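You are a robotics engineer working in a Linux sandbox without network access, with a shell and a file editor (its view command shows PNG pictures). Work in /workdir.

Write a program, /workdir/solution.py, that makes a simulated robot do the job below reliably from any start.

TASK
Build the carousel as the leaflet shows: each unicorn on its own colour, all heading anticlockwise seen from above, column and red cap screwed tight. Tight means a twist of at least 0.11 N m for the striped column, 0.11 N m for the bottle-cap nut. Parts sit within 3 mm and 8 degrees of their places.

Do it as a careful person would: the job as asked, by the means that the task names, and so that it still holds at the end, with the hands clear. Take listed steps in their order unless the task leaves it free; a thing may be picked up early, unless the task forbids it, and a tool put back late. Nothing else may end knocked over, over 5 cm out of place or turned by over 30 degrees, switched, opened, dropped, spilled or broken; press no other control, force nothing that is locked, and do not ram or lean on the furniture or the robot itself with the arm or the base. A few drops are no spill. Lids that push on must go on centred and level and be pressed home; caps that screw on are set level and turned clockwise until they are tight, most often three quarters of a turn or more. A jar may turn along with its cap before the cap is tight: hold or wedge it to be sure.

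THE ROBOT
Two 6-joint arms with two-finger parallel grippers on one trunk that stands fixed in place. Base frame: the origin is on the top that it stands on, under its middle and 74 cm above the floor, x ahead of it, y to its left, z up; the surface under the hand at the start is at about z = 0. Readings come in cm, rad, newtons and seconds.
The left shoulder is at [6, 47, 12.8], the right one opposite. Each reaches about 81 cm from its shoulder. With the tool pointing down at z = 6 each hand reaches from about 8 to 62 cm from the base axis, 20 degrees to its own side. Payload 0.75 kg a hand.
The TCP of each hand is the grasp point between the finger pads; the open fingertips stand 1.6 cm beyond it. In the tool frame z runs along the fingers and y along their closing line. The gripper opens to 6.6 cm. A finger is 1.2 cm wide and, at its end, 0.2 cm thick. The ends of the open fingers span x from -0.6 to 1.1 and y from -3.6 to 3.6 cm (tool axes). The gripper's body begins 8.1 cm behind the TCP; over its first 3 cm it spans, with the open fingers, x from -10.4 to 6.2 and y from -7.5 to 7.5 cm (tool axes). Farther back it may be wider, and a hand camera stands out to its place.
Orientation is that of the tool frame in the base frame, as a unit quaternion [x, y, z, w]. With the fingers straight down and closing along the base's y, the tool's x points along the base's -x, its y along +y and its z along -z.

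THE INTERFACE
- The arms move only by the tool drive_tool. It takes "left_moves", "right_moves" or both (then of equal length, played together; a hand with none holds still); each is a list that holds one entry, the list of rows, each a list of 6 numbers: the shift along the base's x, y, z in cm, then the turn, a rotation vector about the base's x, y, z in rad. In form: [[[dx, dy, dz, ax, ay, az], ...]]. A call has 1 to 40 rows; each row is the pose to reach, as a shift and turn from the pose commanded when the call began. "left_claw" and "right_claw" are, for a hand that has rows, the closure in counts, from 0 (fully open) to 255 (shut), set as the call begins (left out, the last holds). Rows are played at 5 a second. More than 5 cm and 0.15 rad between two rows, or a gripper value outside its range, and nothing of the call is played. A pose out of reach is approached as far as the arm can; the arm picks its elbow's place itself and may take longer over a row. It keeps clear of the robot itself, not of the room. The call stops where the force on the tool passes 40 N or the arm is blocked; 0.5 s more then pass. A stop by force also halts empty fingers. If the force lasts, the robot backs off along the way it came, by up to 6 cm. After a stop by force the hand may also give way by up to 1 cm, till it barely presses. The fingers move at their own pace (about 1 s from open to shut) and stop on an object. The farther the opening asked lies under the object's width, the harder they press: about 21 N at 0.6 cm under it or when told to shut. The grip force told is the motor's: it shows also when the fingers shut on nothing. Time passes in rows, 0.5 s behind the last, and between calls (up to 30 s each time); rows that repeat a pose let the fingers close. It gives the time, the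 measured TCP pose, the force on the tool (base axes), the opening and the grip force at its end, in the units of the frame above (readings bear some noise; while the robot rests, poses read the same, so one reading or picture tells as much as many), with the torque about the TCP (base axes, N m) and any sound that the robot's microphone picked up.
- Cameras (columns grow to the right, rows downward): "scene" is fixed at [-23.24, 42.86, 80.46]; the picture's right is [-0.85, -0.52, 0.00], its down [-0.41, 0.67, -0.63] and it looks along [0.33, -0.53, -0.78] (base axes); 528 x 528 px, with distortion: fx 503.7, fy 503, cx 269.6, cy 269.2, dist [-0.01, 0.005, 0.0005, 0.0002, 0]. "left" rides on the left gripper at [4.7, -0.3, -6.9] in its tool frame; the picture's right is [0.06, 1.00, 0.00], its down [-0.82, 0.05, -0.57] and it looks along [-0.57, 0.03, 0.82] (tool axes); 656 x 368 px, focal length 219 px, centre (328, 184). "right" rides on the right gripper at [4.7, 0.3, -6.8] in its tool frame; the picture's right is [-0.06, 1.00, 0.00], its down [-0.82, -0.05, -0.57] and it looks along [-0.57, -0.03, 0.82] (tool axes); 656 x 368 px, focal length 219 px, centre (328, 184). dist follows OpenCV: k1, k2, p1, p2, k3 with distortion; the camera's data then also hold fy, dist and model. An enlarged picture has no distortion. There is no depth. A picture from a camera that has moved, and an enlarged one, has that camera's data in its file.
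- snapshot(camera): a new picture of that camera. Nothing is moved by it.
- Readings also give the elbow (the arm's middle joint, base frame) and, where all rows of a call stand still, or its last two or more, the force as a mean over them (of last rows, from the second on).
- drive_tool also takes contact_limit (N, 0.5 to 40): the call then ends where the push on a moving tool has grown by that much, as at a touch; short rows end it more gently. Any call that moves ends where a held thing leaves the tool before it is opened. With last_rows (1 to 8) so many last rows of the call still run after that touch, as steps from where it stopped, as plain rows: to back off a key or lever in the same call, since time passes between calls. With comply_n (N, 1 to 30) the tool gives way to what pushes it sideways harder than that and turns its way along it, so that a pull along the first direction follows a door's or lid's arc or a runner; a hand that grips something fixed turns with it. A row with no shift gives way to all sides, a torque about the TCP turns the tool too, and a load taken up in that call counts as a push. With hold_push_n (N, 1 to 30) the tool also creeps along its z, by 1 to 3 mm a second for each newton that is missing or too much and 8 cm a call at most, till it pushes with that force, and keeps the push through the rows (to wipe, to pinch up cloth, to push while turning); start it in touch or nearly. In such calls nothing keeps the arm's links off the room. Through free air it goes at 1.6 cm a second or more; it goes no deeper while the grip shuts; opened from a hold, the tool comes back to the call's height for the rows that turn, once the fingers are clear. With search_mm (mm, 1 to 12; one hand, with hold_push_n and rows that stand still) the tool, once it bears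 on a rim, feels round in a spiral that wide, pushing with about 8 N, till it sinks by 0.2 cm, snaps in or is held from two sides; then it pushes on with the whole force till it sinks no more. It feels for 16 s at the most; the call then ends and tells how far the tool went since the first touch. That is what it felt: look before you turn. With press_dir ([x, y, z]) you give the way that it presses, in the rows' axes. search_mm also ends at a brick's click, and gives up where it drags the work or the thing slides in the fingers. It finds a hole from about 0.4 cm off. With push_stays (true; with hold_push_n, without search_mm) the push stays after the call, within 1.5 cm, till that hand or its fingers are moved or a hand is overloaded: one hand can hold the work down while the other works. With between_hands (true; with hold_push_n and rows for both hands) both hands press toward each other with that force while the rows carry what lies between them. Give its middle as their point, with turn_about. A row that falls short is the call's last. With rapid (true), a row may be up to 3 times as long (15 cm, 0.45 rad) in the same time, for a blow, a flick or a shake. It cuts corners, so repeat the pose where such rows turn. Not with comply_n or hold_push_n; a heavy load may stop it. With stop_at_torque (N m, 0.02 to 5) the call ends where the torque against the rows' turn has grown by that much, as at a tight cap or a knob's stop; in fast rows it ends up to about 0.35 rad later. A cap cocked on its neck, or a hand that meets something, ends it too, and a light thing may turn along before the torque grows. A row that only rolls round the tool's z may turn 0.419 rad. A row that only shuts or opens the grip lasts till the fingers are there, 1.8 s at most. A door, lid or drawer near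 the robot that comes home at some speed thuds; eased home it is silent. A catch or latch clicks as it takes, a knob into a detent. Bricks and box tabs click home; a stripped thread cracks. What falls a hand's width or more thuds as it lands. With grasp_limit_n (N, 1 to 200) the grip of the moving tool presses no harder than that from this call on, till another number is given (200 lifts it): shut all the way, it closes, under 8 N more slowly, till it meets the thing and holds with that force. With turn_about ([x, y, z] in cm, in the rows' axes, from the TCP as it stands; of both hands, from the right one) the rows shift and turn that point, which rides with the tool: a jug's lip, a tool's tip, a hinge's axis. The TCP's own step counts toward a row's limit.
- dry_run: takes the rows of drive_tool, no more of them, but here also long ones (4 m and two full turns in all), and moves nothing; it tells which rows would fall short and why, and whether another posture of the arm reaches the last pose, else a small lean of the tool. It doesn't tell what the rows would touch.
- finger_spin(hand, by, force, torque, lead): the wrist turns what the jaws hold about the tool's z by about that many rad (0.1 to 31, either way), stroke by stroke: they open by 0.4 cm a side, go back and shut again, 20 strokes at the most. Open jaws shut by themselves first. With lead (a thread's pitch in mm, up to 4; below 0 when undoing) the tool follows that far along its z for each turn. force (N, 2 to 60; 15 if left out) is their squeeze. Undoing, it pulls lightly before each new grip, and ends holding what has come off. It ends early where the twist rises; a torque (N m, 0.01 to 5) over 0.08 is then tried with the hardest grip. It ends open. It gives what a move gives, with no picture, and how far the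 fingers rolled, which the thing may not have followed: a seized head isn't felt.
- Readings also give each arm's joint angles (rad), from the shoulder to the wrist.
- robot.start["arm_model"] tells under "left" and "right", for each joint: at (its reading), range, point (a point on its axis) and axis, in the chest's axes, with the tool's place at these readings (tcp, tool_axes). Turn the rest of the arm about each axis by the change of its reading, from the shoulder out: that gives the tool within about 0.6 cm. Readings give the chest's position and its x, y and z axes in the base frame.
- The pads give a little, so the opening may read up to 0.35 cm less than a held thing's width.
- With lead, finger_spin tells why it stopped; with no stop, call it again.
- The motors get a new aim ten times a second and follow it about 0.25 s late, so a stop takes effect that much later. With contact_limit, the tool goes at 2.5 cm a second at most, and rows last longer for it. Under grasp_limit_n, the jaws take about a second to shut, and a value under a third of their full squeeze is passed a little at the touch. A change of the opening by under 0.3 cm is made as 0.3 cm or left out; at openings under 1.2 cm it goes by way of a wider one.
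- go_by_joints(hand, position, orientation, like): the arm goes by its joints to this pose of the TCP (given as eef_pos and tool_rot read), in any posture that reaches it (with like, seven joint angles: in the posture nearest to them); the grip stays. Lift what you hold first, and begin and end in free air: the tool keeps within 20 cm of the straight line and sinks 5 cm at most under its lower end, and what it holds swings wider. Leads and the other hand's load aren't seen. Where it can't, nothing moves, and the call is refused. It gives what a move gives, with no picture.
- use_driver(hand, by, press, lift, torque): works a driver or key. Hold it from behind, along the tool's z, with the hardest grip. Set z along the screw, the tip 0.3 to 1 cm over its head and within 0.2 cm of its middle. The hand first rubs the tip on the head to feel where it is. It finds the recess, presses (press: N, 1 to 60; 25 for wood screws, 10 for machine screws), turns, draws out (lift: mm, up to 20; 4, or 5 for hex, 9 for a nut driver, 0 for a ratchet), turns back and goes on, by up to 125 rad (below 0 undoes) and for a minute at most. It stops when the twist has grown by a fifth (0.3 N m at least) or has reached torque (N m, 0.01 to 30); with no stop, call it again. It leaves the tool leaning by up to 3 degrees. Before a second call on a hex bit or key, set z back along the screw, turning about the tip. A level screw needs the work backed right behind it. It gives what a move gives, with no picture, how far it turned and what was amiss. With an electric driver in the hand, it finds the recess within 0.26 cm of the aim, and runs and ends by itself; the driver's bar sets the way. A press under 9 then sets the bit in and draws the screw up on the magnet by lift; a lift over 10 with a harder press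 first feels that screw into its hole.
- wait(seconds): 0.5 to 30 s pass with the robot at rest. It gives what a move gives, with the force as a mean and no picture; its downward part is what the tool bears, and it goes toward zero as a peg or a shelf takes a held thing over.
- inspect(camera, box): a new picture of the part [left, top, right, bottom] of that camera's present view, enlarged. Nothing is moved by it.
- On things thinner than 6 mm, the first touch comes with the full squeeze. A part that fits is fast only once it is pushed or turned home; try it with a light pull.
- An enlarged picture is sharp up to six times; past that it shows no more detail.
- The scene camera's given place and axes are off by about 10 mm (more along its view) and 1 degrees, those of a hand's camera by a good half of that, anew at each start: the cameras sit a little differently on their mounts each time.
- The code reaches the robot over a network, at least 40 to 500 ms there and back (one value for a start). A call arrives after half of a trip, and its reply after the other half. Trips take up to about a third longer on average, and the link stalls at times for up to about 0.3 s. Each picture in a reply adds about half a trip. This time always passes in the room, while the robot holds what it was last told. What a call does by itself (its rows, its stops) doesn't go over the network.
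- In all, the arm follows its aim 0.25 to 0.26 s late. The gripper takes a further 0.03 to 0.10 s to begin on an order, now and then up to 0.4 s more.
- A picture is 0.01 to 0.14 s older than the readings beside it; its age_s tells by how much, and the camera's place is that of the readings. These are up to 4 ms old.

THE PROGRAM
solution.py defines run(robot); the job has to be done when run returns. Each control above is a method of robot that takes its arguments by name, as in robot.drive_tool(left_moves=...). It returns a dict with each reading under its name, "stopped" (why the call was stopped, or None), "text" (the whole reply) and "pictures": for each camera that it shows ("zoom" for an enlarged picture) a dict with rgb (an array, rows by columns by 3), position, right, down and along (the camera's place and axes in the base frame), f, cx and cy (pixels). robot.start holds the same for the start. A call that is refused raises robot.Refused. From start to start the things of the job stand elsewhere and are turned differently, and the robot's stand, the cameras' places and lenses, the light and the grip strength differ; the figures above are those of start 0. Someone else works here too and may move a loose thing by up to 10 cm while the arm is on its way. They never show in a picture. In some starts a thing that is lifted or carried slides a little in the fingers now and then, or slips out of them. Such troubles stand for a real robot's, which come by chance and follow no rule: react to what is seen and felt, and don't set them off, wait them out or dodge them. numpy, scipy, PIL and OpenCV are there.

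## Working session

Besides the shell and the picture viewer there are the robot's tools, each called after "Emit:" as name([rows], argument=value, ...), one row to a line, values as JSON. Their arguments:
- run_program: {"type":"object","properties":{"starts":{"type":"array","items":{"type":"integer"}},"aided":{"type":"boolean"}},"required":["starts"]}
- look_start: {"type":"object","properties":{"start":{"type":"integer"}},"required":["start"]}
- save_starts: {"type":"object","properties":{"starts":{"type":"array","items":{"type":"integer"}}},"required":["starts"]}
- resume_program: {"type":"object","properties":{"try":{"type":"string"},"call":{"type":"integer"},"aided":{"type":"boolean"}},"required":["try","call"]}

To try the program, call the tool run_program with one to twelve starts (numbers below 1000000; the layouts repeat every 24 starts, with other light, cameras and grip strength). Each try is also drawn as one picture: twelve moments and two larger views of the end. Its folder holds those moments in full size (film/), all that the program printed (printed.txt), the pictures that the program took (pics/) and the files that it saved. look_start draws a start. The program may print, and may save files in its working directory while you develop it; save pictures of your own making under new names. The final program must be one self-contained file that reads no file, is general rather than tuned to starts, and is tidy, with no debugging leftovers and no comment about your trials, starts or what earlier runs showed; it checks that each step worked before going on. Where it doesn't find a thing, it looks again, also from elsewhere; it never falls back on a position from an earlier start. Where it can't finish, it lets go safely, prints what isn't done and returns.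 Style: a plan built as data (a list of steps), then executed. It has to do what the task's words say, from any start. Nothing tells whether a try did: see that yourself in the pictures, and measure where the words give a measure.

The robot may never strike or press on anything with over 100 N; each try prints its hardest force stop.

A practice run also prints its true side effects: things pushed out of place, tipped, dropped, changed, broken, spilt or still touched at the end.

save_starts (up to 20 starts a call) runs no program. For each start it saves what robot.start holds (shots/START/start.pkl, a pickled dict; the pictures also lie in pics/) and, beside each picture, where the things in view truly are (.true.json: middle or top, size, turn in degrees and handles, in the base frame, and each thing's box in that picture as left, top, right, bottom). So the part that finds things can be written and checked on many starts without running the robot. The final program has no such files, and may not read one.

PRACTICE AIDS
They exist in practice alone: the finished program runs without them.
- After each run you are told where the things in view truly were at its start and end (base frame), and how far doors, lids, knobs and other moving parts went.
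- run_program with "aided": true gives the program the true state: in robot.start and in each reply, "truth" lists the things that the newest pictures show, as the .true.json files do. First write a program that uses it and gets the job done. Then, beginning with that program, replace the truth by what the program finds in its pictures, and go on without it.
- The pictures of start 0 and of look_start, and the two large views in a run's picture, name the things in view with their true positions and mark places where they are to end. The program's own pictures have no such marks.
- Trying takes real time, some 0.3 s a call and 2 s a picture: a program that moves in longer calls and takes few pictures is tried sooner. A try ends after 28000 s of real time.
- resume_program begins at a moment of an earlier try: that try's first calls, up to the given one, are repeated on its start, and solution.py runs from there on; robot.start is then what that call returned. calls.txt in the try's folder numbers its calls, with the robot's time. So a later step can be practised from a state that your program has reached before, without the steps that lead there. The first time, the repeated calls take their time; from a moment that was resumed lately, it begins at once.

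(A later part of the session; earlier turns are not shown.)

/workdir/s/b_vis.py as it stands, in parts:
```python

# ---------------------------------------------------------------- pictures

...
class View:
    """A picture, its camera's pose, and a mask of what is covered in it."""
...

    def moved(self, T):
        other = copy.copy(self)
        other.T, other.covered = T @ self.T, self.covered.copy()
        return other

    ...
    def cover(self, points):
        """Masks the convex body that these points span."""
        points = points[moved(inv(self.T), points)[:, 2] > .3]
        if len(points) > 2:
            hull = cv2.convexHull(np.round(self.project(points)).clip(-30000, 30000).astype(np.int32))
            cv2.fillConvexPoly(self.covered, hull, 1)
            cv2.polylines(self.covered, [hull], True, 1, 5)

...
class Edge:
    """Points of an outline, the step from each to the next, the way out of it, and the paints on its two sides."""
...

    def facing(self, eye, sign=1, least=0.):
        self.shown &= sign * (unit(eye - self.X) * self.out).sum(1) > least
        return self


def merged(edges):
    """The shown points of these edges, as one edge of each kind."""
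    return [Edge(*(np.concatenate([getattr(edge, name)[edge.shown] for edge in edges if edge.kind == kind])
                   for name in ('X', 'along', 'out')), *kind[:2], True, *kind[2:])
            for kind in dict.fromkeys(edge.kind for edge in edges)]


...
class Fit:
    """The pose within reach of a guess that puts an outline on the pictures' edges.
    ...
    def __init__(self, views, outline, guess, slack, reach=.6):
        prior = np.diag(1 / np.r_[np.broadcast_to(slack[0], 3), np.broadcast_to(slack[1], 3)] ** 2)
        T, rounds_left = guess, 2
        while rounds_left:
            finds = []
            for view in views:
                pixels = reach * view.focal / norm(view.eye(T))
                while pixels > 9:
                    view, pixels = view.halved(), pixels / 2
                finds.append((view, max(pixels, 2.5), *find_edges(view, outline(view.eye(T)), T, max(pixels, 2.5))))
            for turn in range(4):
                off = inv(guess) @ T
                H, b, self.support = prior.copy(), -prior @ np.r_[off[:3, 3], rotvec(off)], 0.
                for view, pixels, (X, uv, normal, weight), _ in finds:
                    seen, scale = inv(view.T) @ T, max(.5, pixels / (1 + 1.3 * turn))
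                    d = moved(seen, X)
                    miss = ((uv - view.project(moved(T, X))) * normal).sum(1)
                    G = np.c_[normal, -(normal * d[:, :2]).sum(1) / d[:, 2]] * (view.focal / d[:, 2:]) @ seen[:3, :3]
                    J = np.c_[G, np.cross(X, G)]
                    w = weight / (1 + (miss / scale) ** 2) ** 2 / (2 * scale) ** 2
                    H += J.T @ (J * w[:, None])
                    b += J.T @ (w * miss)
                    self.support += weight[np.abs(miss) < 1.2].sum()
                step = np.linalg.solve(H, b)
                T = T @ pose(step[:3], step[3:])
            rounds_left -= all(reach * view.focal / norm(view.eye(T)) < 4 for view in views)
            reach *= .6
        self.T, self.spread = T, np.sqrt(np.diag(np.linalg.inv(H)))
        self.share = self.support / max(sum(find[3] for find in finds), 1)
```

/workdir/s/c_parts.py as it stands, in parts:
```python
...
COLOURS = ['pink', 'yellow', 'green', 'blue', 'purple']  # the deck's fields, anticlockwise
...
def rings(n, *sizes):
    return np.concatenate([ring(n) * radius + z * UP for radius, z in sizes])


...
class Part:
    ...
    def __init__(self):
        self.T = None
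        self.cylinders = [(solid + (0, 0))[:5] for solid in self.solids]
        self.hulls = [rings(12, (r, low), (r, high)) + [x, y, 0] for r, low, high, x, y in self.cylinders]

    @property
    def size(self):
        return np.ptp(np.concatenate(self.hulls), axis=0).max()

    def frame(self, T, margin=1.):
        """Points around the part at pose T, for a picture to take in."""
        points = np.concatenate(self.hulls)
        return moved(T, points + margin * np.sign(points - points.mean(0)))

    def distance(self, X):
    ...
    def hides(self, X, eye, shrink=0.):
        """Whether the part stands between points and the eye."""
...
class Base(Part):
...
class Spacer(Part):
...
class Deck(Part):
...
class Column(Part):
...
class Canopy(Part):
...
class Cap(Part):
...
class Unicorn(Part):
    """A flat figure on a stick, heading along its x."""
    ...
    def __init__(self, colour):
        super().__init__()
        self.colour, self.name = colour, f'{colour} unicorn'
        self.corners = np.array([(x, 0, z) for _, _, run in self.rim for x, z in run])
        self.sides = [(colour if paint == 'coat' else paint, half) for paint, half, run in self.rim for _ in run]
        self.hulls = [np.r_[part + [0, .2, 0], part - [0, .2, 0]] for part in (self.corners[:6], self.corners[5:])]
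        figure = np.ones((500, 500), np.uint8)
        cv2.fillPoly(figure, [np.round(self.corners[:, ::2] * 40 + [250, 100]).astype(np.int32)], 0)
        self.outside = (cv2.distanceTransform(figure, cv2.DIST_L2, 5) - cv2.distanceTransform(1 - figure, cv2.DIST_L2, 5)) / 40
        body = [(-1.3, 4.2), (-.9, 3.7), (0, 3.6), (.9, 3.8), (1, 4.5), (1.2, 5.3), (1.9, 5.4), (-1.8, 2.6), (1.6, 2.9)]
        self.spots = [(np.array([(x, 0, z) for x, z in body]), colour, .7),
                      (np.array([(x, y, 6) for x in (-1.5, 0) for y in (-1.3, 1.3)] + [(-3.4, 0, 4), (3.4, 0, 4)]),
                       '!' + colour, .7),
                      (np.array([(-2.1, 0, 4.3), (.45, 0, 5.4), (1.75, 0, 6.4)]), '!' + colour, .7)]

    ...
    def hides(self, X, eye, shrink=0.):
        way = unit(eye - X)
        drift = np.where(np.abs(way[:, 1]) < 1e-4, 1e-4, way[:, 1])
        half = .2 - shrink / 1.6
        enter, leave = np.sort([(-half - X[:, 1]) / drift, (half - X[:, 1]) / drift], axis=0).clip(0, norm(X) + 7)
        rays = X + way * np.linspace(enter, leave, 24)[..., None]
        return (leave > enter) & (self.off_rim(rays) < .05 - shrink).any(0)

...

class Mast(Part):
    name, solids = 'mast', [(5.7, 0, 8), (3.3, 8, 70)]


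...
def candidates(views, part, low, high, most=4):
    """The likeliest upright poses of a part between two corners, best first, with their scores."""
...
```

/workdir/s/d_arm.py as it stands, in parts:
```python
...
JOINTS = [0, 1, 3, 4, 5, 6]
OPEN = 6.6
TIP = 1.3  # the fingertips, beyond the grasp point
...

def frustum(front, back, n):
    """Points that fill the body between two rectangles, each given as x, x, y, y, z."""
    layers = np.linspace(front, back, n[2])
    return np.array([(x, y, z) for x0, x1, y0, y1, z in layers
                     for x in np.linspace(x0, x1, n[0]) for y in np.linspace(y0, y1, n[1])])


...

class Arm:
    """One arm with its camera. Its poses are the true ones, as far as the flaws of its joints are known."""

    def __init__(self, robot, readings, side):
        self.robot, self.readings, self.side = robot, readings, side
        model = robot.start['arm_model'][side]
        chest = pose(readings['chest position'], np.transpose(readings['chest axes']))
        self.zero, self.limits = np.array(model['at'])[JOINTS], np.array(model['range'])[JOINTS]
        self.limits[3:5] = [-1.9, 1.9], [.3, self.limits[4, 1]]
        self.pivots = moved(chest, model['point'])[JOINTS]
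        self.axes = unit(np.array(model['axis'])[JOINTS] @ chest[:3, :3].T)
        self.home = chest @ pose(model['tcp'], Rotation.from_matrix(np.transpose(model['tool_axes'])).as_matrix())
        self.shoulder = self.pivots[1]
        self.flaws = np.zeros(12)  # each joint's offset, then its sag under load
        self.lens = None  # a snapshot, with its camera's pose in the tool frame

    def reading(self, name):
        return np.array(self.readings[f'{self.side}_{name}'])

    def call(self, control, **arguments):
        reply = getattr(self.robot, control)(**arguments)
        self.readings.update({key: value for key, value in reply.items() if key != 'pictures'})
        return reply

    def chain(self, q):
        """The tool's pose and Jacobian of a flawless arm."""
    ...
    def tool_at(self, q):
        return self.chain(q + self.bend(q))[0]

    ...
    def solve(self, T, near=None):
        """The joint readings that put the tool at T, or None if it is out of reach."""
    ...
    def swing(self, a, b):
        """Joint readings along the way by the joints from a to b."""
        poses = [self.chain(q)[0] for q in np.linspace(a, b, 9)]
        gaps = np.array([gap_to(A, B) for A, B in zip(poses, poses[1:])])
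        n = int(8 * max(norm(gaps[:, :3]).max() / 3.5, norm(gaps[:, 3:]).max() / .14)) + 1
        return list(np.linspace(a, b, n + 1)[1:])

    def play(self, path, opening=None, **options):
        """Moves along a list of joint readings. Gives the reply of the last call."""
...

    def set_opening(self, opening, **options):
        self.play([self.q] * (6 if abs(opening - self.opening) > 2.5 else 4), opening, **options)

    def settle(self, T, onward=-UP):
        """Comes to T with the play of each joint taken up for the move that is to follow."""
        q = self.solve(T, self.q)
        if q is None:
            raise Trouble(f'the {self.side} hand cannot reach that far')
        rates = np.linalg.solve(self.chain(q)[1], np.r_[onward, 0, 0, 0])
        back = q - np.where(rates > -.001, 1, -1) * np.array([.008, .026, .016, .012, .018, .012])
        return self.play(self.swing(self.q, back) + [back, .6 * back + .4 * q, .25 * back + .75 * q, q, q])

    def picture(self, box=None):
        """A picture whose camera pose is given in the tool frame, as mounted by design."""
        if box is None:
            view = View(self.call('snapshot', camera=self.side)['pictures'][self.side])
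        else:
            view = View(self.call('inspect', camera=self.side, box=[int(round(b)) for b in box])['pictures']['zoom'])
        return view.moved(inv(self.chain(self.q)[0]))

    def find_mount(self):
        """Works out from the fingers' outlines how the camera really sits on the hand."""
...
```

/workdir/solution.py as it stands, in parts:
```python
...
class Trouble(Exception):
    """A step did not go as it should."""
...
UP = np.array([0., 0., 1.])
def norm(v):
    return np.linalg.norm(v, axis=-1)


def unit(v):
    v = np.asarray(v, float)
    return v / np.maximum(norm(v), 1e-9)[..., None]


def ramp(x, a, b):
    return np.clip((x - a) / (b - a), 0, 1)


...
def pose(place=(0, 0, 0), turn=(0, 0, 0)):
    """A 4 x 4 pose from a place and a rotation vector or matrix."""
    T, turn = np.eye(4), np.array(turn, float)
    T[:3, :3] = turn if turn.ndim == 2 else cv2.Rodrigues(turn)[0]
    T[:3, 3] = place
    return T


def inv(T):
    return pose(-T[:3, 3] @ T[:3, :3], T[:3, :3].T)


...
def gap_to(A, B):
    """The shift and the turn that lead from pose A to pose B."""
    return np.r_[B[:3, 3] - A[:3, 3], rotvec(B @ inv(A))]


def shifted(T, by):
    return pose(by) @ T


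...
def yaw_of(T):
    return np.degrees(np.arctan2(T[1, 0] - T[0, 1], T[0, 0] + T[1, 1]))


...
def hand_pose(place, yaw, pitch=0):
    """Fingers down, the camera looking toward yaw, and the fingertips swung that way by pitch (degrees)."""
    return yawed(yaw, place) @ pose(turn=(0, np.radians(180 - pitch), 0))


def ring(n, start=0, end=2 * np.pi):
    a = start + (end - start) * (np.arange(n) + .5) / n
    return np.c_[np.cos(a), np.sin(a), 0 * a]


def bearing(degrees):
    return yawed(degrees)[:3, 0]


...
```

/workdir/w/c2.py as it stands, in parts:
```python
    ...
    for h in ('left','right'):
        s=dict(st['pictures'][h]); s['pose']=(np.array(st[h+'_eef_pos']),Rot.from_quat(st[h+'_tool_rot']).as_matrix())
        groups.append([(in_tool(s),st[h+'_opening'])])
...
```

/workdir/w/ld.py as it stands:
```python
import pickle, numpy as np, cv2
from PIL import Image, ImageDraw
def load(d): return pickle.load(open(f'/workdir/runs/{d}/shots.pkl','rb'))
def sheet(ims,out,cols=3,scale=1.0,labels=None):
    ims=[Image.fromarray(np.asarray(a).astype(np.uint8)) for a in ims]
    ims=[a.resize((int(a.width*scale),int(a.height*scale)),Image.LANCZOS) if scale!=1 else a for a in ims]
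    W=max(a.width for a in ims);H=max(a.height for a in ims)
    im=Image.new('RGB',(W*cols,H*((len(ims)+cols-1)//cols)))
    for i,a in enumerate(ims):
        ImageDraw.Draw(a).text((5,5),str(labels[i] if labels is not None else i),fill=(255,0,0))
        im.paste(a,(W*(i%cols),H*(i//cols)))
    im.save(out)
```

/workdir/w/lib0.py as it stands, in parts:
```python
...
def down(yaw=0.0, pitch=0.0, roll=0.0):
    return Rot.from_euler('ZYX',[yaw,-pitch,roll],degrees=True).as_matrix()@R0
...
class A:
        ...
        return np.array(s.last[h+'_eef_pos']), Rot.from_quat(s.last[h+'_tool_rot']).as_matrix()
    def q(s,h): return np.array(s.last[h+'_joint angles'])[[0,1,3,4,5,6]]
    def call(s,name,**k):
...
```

```bash
cd /workdir/s && python3 - <<'EOF'
import re
s=open('d_arm.py').read()
a=s.index('def frustum'); b=s.index('class Arm:')
s=s[:a]+'''# The hand's convex pieces, each between two rectangles (x, x, y, y, z): finger, its root, rail, camera, motor, wrist.
HAND = np.array([((0, 1, 0, .2, TIP), (-2.7, 2.8, 0, 3.2, -6)), ((-2.7, 2.8, 0, 3.2, -6), (-2.7, 2.8, 0, 3.2, -8)),
                 ((-2.7, 2.7, -7.5, 7.5, -8.1), (-3.5, 3.5, -7.5, 7.5, -12)),
                 ((3.2, 6.2, -2.2, 2.2, -6.5), (3.2, 6.5, -2.2, 2.2, -11)),
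                 ((-10.4, -3.5, -2.5, 2.5, -9), (-10.4, -3.5, -2.5, 2.5, -15)),
                 ((-3.5, 3.5, -3.5, 3.5, -12), (-3.5, 3.5, -3.5, 3.5, -23))])


def hand_pieces(opening):
    """Points that fill each piece of the hand."""
    pieces = [np.array([(x, y, z) for x0, x1, y0, y1, z in np.linspace(*piece, 4)
                        for x in (x0, (x0 + x1) / 2, x1) for y in (y0, (y0 + y1) / 2, y1)]) for piece in HAND]
    return [(piece + [0, opening / 2, 0]) * [1, sign, 1] for piece in pieces[:2] for sign in (-1, 1)] + pieces[2:]


def hand_distance(X, opening):
    """How far points, given in the tool frame, lie from the hand."""
    x, y, z = X[:, 0], np.abs(X[:, 1]) - opening / 2 * (np.arange(len(HAND)) < 2)[:, None], X[:, 2]
    front, back = HAND.transpose(1, 2, 0)[..., None]
    x0, x1, y0, y1, z0 = front + (back - front) * ramp(z, front[4], back[4])
    return np.sqrt(((x - x.clip(x0, x1)) ** 2 + (y - y.clip(y0, y1)) ** 2 + (z - z0) ** 2).min(0))


'''+s[b:]
s=s.replace('''        self.lens = None  # a snapshot, with its camera's pose in the tool frame
''','''        self.lens = View(robot.start['pictures'][side]).moved(inv(self.chain(self.q)[0]))  # in the tool frame
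        self.sign = np.sign(self.shoulder[1])
        self.load, self.grip = None, None  # the part in the hand, and its pose in the tool frame
''')
s=s.replace('''        self.readings.update({key: value for key, value in reply.items() if key != 'pictures'})
''','''        self.readings.update({key: value for key, value in reply.items() if key != 'pictures'})
        if self.load:
            self.load.T = self.tool @ self.grip
''')
a=s.index('    def settle'); b=s.index('    def picture')
s=s[:a]+'''    def settle(self, T, within=.1, tries=4):
        """Comes to T with the play of each joint taken up for a move straight down."""
        q = self.solve(T, self.q)
        if q is None:
            raise Trouble(f'the {self.side} hand cannot reach that far')
        rates = np.linalg.solve(self.chain(q)[1], np.r_[-UP, 0, 0, 0])
        back = np.where(rates > -.001, -1, 1) * np.array([.008, .026, .016, .012, .018, .012])
        way_in = [q + share * back for share in (1.5, 1.5, 1.2, .9, .7, .5, .35, .2, .1, .05, 0, 0)]
        for _ in range(tries):
            self.play(self.swing(self.q, way_in[0]) + way_in)
            point = self.grip[:3, 3] if self.load else np.zeros(3)
            if norm((moved(self.tool, point) - moved(T, point)) * [1, 1, .5]) < within:
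                break

    def aimed(self, point, yaw, elevation, distance, off=20):
        """The tool pose from which the camera looks down at a point, off degrees beside the fingers' direction."""
        T, slope = hand_pose((0, 0, 0), yaw, 90 - elevation - off), np.radians(elevation)
        eye = point - distance * (bearing(yaw) * np.cos(slope) - UP * np.sin(slope))
        return shifted(T, eye - moved(T, self.lens.T[:3, 3]))

    def heading(self, point):
        """The yaw of the way from the shoulder to a point."""
        return np.degrees(np.arctan2(point[1] - self.shoulder[1], point[0] - self.shoulder[0]))

    def body(self):
        """Points on the hand and the forearm."""
        tool = self.tool
        forearm = np.linspace(moved(tool, [0, 0, -20]), self.reading('elbow'), 10)
        return np.concatenate([moved(tool, piece) for piece in hand_pieces(self.opening)]
                              + [forearm + 3 * way for way in np.r_[np.eye(3), -np.eye(3)]])

'''+s[b:]
open('d_arm.py','w').write(s)

s=open('c_parts.py').read()
s=s.replace('''        self.hulls = [rings(12, (r, low), (r, high)) + [x, y, 0] for r, low, high, x, y in self.cylinders]

    @property
    def size(self):
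        return np.ptp(np.concatenate(self.hulls), axis=0).max()

    def frame(self, T, margin=1.):
        """Points around the part at pose T, for a picture to take in."""
        points = np.concatenate(self.hulls)
        return moved(T, points + margin * np.sign(points - points.mean(0)))
''','''        self.skin = np.concatenate([ring(int(7 + 4 * r)) * r + [x, y, z] for r, low, high, x, y in self.cylinders
                                    for z in np.linspace(low, high, int((high - low) / (1 + r / 2)) + 2)])

    @property
    def size(self):
        return np.ptp(self.skin, axis=0).max()

    @property
    def place(self):
        return self.T[:3, 3]

    def frame(self, margin=1.):
        """Points around the part, for a picture to take in."""
        return moved(self.T, self.skin + margin * np.sign(self.skin - self.skin.mean(0)))
''')
s=s.replace('''        self.hulls = [np.r_[part + [0, .2, 0], part - [0, .2, 0]] for part in (self.corners[:6], self.corners[5:])]
''','''        self.skin = np.concatenate([self.corners + [0, y, 0] for y in (-.2, .2)])
''')
s=s.replace('''class Mast(Part):
    name, solids = 'mast', [(5.7, 0, 8), (3.3, 8, 70)]
''','''class Trunk(Part):
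    name, solids = 'trunk', [(5.7, 0, 8), (3.3, 8, 56), (9, 0, 16, 4, 47), (9, 0, 16, 4, -47)]
''')
open('c_parts.py','w').write(s)

s=open('b_vis.py').read()
s=s.replace('''    def facing(self''','''    def moved(self, T):
        return Edge(moved(T, self.X), self.along @ T[:3, :3].T, self.out @ T[:3, :3].T, *self.kind[:2], self.shown, *self.kind[2:])

    def facing(self''')
s=s.replace('''        self.share = self.support / max(sum(find[3] for find in finds), 1)''','''        self.share = self.support / max(sum(find[3] for find in finds), 1)
        self.merit = self.support * self.share''')
open('b_vis.py','w').write(s)
EOF
cat > e_cell.py <<'EOF'


# ---------------------------------------------------------------- the table and the ways about it

BOARD = .6  # the top of the boards that the parts lie on


class Cell:
    """Both arms, and what is known of the parts on the table."""

    def __init__(self, robot):
        readings = dict(robot.start)
        self.arms = [Arm(robot, readings, side) for side in ('left', 'right')]
        self.base, self.deck, self.canopy, self.column = Base(), Deck(), Canopy(), Column()
        self.unicorns, self.cap, self.spacer = [Unicorn(colour) for colour in COLOURS], Cap(), Spacer()
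        self.parts = [self.base, self.deck, self.canopy, self.column, *self.unicorns, self.cap, self.spacer]
        self.fixtures = [Trunk()]
        self.fixtures[0].T = pose()
        self.built = [self.base]

    def other(self, arm):
        return self.arms[arm is self.arms[0]]

    def known(self, *but):
        return [part for part in self.parts + self.fixtures if part.T is not None and part not in but]

    def gauge(self, arm, opening=None, skip=(), floor=True):
        """A function that tells how far the hand and its load keep from all else at a tool pose."""
        opening = arm.opening if opening is None else opening
        cloud = np.concatenate([moved(part.T, part.skin) for part in self.known(arm.load, *skip)] + [self.other(arm).body()])
        own = np.concatenate(hand_pieces(opening) + ([moved(arm.grip, arm.load.skin)] if arm.load else []))
        ground = -9 if not floor else BOARD + (12.4 if self.column.T is None else 1.5)

        def room(T):
            near, X = moved(inv(T), cloud[norm(cloud - moved(T, [0, 0, -7])) < 20]), moved(T, own)
            leaflet = np.maximum(30 + X[:, 2] / 3 - X[:, 0], X[:, 2] - 27.5).min()
            gaps = [4, X[:, 2].min() - ground, leaflet if leaflet > 1 else np.exp((leaflet - 1) / 6)]
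            if len(near):
                gaps.append(hand_distance(near, opening).min())
                gaps += [arm.load.distance(moved(inv(arm.grip), near)).min()] if arm.load else []
            return min(gaps)
        return room

    def rest_pose(self, arm):
        return hand_pose((19, 28 * arm.sign, 24), -70 * arm.sign)

    def travel(self, arm, T):
        """Takes the hand to T by a way that keeps clear of everything."""
        start, goal, room = arm.q, arm.solve(T), self.gauge(arm)
        if goal is None:
            raise Trouble(f'the {arm.side} hand cannot reach that far')
        ends = [(arm.tool, start), (T, goal)]
        lifts = [[(rise, arm.solve(shifted(end, rise * way), q)) for rise in (0, 4, 8, 13)
                  for way in [UP, unit(arm.shoulder * [1, 1, 0] - end[:3, 3] * [1, 1, 0]) + .5 * UP][:1 + (rise > 0)]]
                 for end, q in ends]
        routes = [(a + b + extra, [start, p, *via, q, goal]) for a, p in lifts[0] for b, q in lifts[1]
                  if p is not None and q is not None for extra, via in ((0, []), (15, [arm.solve(self.rest_pose(arm))]))]
        at_ends, best = [(end[:3, 3], room(end)) for end, _ in ends], (.3, None)
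        for _, stops in sorted(routes, key=lambda route: route[0]):
            path, worst = [q for a, b in zip(stops, stops[1:]) if norm(a - b) > .01 for q in arm.swing(a, b)] or [goal], 9
            for q in path:
                there = arm.tool_at(q)
                wanted = min(2.5, *(.8 * gap + .25 * norm(there[:3, 3] - end) for end, gap in at_ends))
                worst = min(worst, (room(there) + .01) / (max(wanted, 0) + .01))
                if worst < best[0]:
                    break
            best = max(best, (worst, path), key=lambda choice: choice[0])
            if worst >= 1:
                break
        if best[1] is None:
            raise Trouble(f'there is no free way for the {arm.side} hand')
        reply = arm.play(best[1])
        if reply['stopped'] or norm(gap_to(arm.tool, T)[:3]) > 3.5:
            raise Trouble(f'the {arm.side} hand was held up on its way')

    def rest(self, arm):
        if norm(gap_to(arm.tool, self.rest_pose(arm))) > 3:
            self.travel(arm, self.rest_pose(arm))

    def free(self, arm, poses, gap=1.5):
        """Those of the tool poses that the hand can take."""
        room = self.gauge(arm)
        return (T for T in poses if room(T) > gap and arm.solve(T) is not None)

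    # ------------------------------------------------------------ seeing

    def look(self, arm, at=None):
        """A view with the other hand masked as well."""
        view, other = arm.look(at), self.other(arm)
        for piece in hand_pieces(other.opening):
            view.cover(moved(other.tool, piece))
        return view

    def outline(self, parts, T):
        """The outline of these parts in the frame T, without what other parts hide, as a function of the eye."""
        bodies = [(part, inv(T) @ part.T) for part in self.known()]

        def outline(eye):
            edges = []
            for part, local in bodies:
                if part in parts:
                    own = merged([edge.moved(local) for edge in part.outline(moved(inv(local), eye))])
                    X = np.concatenate([edge.X for edge in own])
                    hidden = np.any([other.hides(moved(inv(L), X), moved(inv(L), eye), .04)
                                     for other, L in bodies if other is not part], axis=0)
                    for edge, gone in zip(own, np.split(hidden, np.cumsum([len(edge.X) for edge in own]))):
                        edge.shown &= ~gone
                    edges += own
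            return edges
        return outline

    def find_base(self, view):
        """The fit of the base in a view whose pose may be well off, or None."""
        guesses = [T for _, T in candidates([view], self.base, (8, -16, 0), (32, 16, 0), 2)]
        fits = [Fit([view], self.base.outline, shifted(T, way), (2, (.08, .08, .001)), 1.5)
                for T in guesses for way in (0 * UP, 1.5 * UP, -1.5 * UP)]
        return max((fit for fit in fits if fit.share > .6), key=lambda fit: fit.merit, default=None)

    def calibrate(self):
        """Finds the base, and the flaws of the joints from how its look changes with the posture."""
        sightings = []
        for arm in self.arms:
            self.rest(arm)
        for arm in self.arms:
            arm.find_mount()
            arm.set_opening(OPEN)
            for turn, elevation, distance in ((0, 55, 30), (50, 58, 24), (0, 82, 21), (-55, 60, 24), (-130, 88, 24),
                                              (0, 45, 40), (110, 80, 26)):
                middle = 2 * UP + (self.base.place if sightings else [19, 0, 0])
                poses = [arm.aimed(middle, arm.heading(middle) + arm.sign * turn, elevation, distance + more) for more in (0, 4, 8)]
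                for T in self.free(arm, poses):
                    self.travel(arm, T)
                    view = self.look(arm, self.base.frame(4) if sightings else None)
                    fit = self.find_base(view)
                    if fit:
                        sightings.append((arm, view.q, inv(arm.tool_at(view.q)) @ fit.T))
                        self.adjust(sightings)
                    break
            self.rest(arm)
        return sightings

    def adjust(self, sightings):
        """Sets the flaws with which all sightings show one base flat on the table. Gives how far off each one is."""
        def misses(x):
            for arm, flaws in zip(self.arms, x[:24].reshape(2, 12)):
                arm.flaws = flaws
            seen = [arm.tool_at(q) @ T for arm, q, T in sightings]
            return np.concatenate([np.r_[(T[:3, 3] - [*x[24:], 0]) / .1, T[:2, 2] / .005] for T in seen] + [x[:24] / .03])
        arm, q, T = sightings[-1]
        x = least_squares(misses, np.r_[self.arms[0].flaws, self.arms[1].flaws, moved(arm.tool_at(q), T[:3, 3])[:2]],
                          x_scale=np.repeat([.03, 1], [24, 2]), ftol=1e-3).x
        self.base.T = pose([*x[24:], 0])
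        return norm(misses(x)[:-24].reshape(-1, 5))

    def survey(self, arm):
        """Views of that hand's side of the table."""
        views = []
        for x, y, yaw, elevation in ((12, 22, -90, 68), (8, 25, -175, 58), (12, 30, 90, 75), (20, 24, -5, 58), (4, 22, -60, 75)):
            poses = [arm.aimed(np.array([x, y * arm.sign, 2]), yaw * arm.sign, elevation, distance, 15) for distance in (27, 31, 35)]
            for T in self.free(arm, poses):
                self.travel(arm, T)
                views.append(self.look(arm, np.array([x, y * arm.sign, 2]) + ring(8) * 17))
                break
        self.rest(arm)
        return views
EOF
cat > dev.py <<'EOF'


# ================================================================ development only
import pickle, time, traceback, sys
SHOTS = []
_look = Arm.look
def _look2(self, at=None):
    v = _look(self, at)
    f = sys._getframe(2).f_code.co_name
    SHOTS.append(dict(rgb=v.image.astype(np.uint8), f=v.focal, c=v.centre, T=v.T, lens=self.lens.T, q=v.q, side=self.side, opening=self.opening,
                      covered=np.packbits(v.covered), tag=f, truth=self.readings.get('truth'), time=self.readings['time'], flaws=self.flaws.copy(),
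                      tool=self.tool, parts={p.name: p.T for p in CELL[0].parts} if CELL else None))
    v.n = len(SHOTS) - 1
    return v
Arm.look = _look2
CELL = []
_look3 = Cell.look
def _look4(self, arm, at=None):
    v = _look3(self, arm, at)
    SHOTS[-1].update(covered=np.packbits(v.covered), tag=sys._getframe(1).f_code.co_name)
    return v
Cell.look = _look4
_init = Cell.__init__
def _init2(self, robot):
    _init(self, robot); CELL[:] = [self]
Cell.__init__ = _init2
def save(robot, **more):
    pickle.dump(dict(shots=SHOTS, start={k: v for k, v in robot.start.items() if k != 'pictures'}, **more), open('shots.pkl', 'wb'))
def r2(x, n=2):
    return np.round(np.asarray(x, float), n).tolist()
def show(T):
    return f'{r2(T[:3,3])} yaw {yaw_of(T):.1f} tilt {r2(np.degrees(T[:2,2]),1)}'
def showgap(g):
    return f'{r2(g[:3])} {r2(np.degrees(g[3:]),1)}'
EOF
cat > exp3.py <<'EOF'
def run(robot):
    c = Cell(robot)
    tb = [x for x in robot.start['truth'] if 'carousel base' in x['name']]
    try:
        t = time.process_time()
        S = c.calibrate()
        print('n', len(S), 'miss', r2(c.adjust(S), 1), 'base', r2(c.base.place), tb and tb[0]['centre'], 'cpu %.0f' % (time.process_time() - t), c.arms[0].readings['time'])
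        for a in c.arms:
            print(r2(np.degrees(a.flaws), 1))
        for a in c.arms:
            c.survey(a)
    except Exception:
        traceback.print_exc()
    save(robot, flaws=[a.flaws for a in c.arms])
EOF
cat > mk.sh <<'EOF'
#!/bin/sh
cd /workdir/s; cat [a-z]_*.py "$@" > ../solution.py; python3 -m py_compile ../solution.py
EOF
chmod +x mk.sh; ./mk.sh dev.py exp3.py
cat > ../w/fake.py <<'EOF'
"""kinematic stand-in for the robot, to catch coding errors offline"""
exec(open('lb.py').read())
class Fake:
    class Refused(Exception): pass
    def __init__(s,k):
        s.start=pickle.load(open(f'/workdir/shots/{k}/start.pkl','rb'))
        s.rd=dict(s.start); s.arms={h:Arm(s,s.rd,h) for h in ('left','right')}; s.n=0
    def reply(s,**k):
        return dict({a:b for a,b in s.rd.items() if a!='pictures'},stopped=None,text='',**k)
    def drive_tool(s,**k):
        s.n+=1
        for h,a in s.arms.items():
            if h+'_claw' in k: s.rd[h+'_opening']=6.6*(1-k[h+'_claw']/255)
            if h+'_moves' in k:
                q=a.q; T0=a.chain(q)[0]; last=T0
                for r in k[h+'_moves'][0]:
                    T=pose(T0[:3,3]+r[:3],pose(turn=r[3:])[:3,:3]@T0[:3,:3]); g=gap_to(last,T); assert norm(g[:3])<5 and norm(g[3:])<.15,g
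                    last=T; q2=a.solve(T,q); q=q if q2 is None else q2
                j=np.array(s.rd[h+'_joint angles']); j[JOINTS]=q; s.rd[h+'_joint angles']=j.tolist(); s.rd[h+'_eef_pos']=a.chain(q)[0][:3,3].tolist()
                s.rd['time']+=.2*len(k[h+'_moves'][0])+.7
        return s.reply()
    def pic(s,camera):
        a=s.arms[camera]; T=a.chain(a.q)[0]@a.lens.T
        return dict(s.start['pictures'][camera],position=T[:3,3],right=T[:3,0],down=T[:3,1],along=T[:3,2])
    def snapshot(s,camera): return s.reply(pictures={camera:s.pic(camera)})
    def inspect(s,camera,box): return s.reply(pictures={'zoom':s.pic(camera)})
EOF
cd ../w; cat > t2.py <<'EOF'
exec(open('fake.py').read())
import time
Arm.find_mount=lambda s:1
class F: pass
def fb(self,view):
    f=F(); f.T=pose((19,2,0)); return f
Cell.find_base=fb
_t=Cell.travel
def tr(self,arm,T):
    t=time.time(); t0=arm.readings['time']; _t(self,arm,T); print(arm.side,show(T),r2(arm.q),'%.2f'%(time.time()-t),'%.1f'%(arm.readings['time']-t0))
Cell.travel=tr
r=Fake(0); c=Cell(r); t=time.time(); c.calibrate(); [c.survey(a) for a in c.arms]; print(time.time()-t)
EOF
python3 t2.py
```

```text
left [19.0, 28.0, 24.0] yaw 0.0 tilt [0.0, -0.0] [0.97, -0.43, 1.95, -0.0, 1.62, -0.25] 0.06 2.5
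right [19.0, -28.0, 24.0] yaw 0.0 tilt [0.0, 0.0] [0.97, -0.42, 1.95, -0.0, 1.62, -0.25] 0.07 2.5
left [16.4, 10.52, 21.33] yaw -74.5 tilt [4.0, -14.3] [1.29, -0.1, 1.76, 0.0, 1.22, -0.01] 0.07 1.9
left [19.23, 2.25, 19.19] yaw -73.9 tilt [-3.3, 11.4] [1.28, 0.56, 0.88, -0.0, 1.91, -0.01] 0.06 1.5
left [23.06, 6.57, 17.0] yaw -128.9 tilt [-6.2, -7.7] [1.1, 0.23, 1.48, 0.16, 1.37, -1.18] 0.06 2.3
left [17.37, 2.4, 18.11] yaw 156.1 tilt [16.2, -7.2] [1.44, 0.23, 1.46, -0.28, 1.29, -2.07] 0.09 3.3
left [13.43, 22.35, 26.23] yaw -73.9 tilt [6.7, -23.3] [1.27, -0.62, 2.07, 0.01, 1.26, -0.02] 0.09 4.1
left [18.06, 1.68, 20.16] yaw 36.1 tilt [-8.0, -5.9] [1.24, 0.34, 1.2, 0.17, 1.55, 1.87] 0.08 3.7
left [19.0, 28.0, 24.0] yaw 0.0 tilt [0.0, -0.0] [0.97, -0.43, 1.95, -0.0, 1.62, -0.25] 0.08 3.5
right [16.54, -8.65, 21.16] yaw 75.2 tilt [3.8, 14.3] [1.3, -0.04, 1.7, 0.0, 1.22, -0.01] 0.08 2.1
right [23.27, -2.53, 16.84] yaw 130.2 tilt [-6.4, 7.6] [1.13, 0.36, 1.28, 0.16, 1.43, -1.15] 0.08 2.3
right [13.91, -18.54, 26.04] yaw 75.2 tilt [6.2, 23.4] [1.3, -0.49, 1.99, 0.01, 1.2, -0.02] 0.08 2.3
right [17.89, 2.35, 20.04] yaw -34.8 tilt [-8.2, 5.7] [1.27, 0.51, 0.94, 0.17, 1.64, 1.89] 0.07 3.7
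right [19.0, -28.0, 24.0] yaw 0.0 tilt [0.0, 0.0] [0.97, -0.42, 1.95, -0.0, 1.62, -0.25] 0.07 3.5
left [12.29, 26.53, 20.95] yaw -90.0 tilt [0.0, -7.0] [1.23, -0.56, 2.15, 0.04, 1.44, -0.34] 0.07 1.3
left [15.75, 25.38, 19.88] yaw -175.0 tilt [-16.7, -1.5] [0.94, -0.31, 2.02, 0.25, 1.59, -2.14] 0.08 2.9
left [11.71, 27.81, 21.36] yaw 0.0 tilt [0.0, 0.0] [1.28, -0.53, 2.11, 0.0, 1.56, 2.85] 0.11 8.2
left [12.3, 24.97, 19.88] yaw -5.0 tilt [16.7, -1.5] [1.55, -0.47, 2.15, -0.3, 1.43, 1.5] 0.08 3.3
left [3.16, 24.04, 21.36] yaw 0.0 tilt [0.0, -0.0] [1.69, -0.42, 2.04, 0.0, 1.53, 0.65] 0.08 2.3
left [19.0, 28.0, 24.0] yaw 0.0 tilt [0.0, -0.0] [0.97, -0.43, 1.95, -0.0, 1.62, -0.25] 0.07 1.7
right [12.35, -26.65, 20.8] yaw 90.0 tilt [0.0, 7.0] [1.23, -0.56, 2.16, 0.04, 1.43, -0.34] 0.07 1.3
right [15.84, -25.34, 19.7] yaw 175.0 tilt [-16.7, 1.5] [0.93, -0.31, 2.02, 0.25, 1.58, -2.14] 0.08 2.9
right [11.65, -27.68, 21.22] yaw 0.0 tilt [0.0, -0.0] [1.29, -0.52, 2.11, 0.0, 1.55, 2.86] 0.11 8.2
right [12.22, -25.03, 19.7] yaw 5.0 tilt [16.7, 1.5] [1.55, -0.47, 2.16, -0.3, 1.43, 1.5] 0.08 3.3
right [3.14, -24.19, 21.22] yaw 0.0 tilt [0.0, 0.0] [1.7, -0.42, 2.04, 0.0, 1.53, 0.65] 0.08 2.3
right [19.0, -28.0, 24.0] yaw 0.0 tilt [0.0, 0.0] [0.97, -0.42, 1.95, -0.0, 1.62, -0.25] 0.07 1.7
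2.5223171710968018
```

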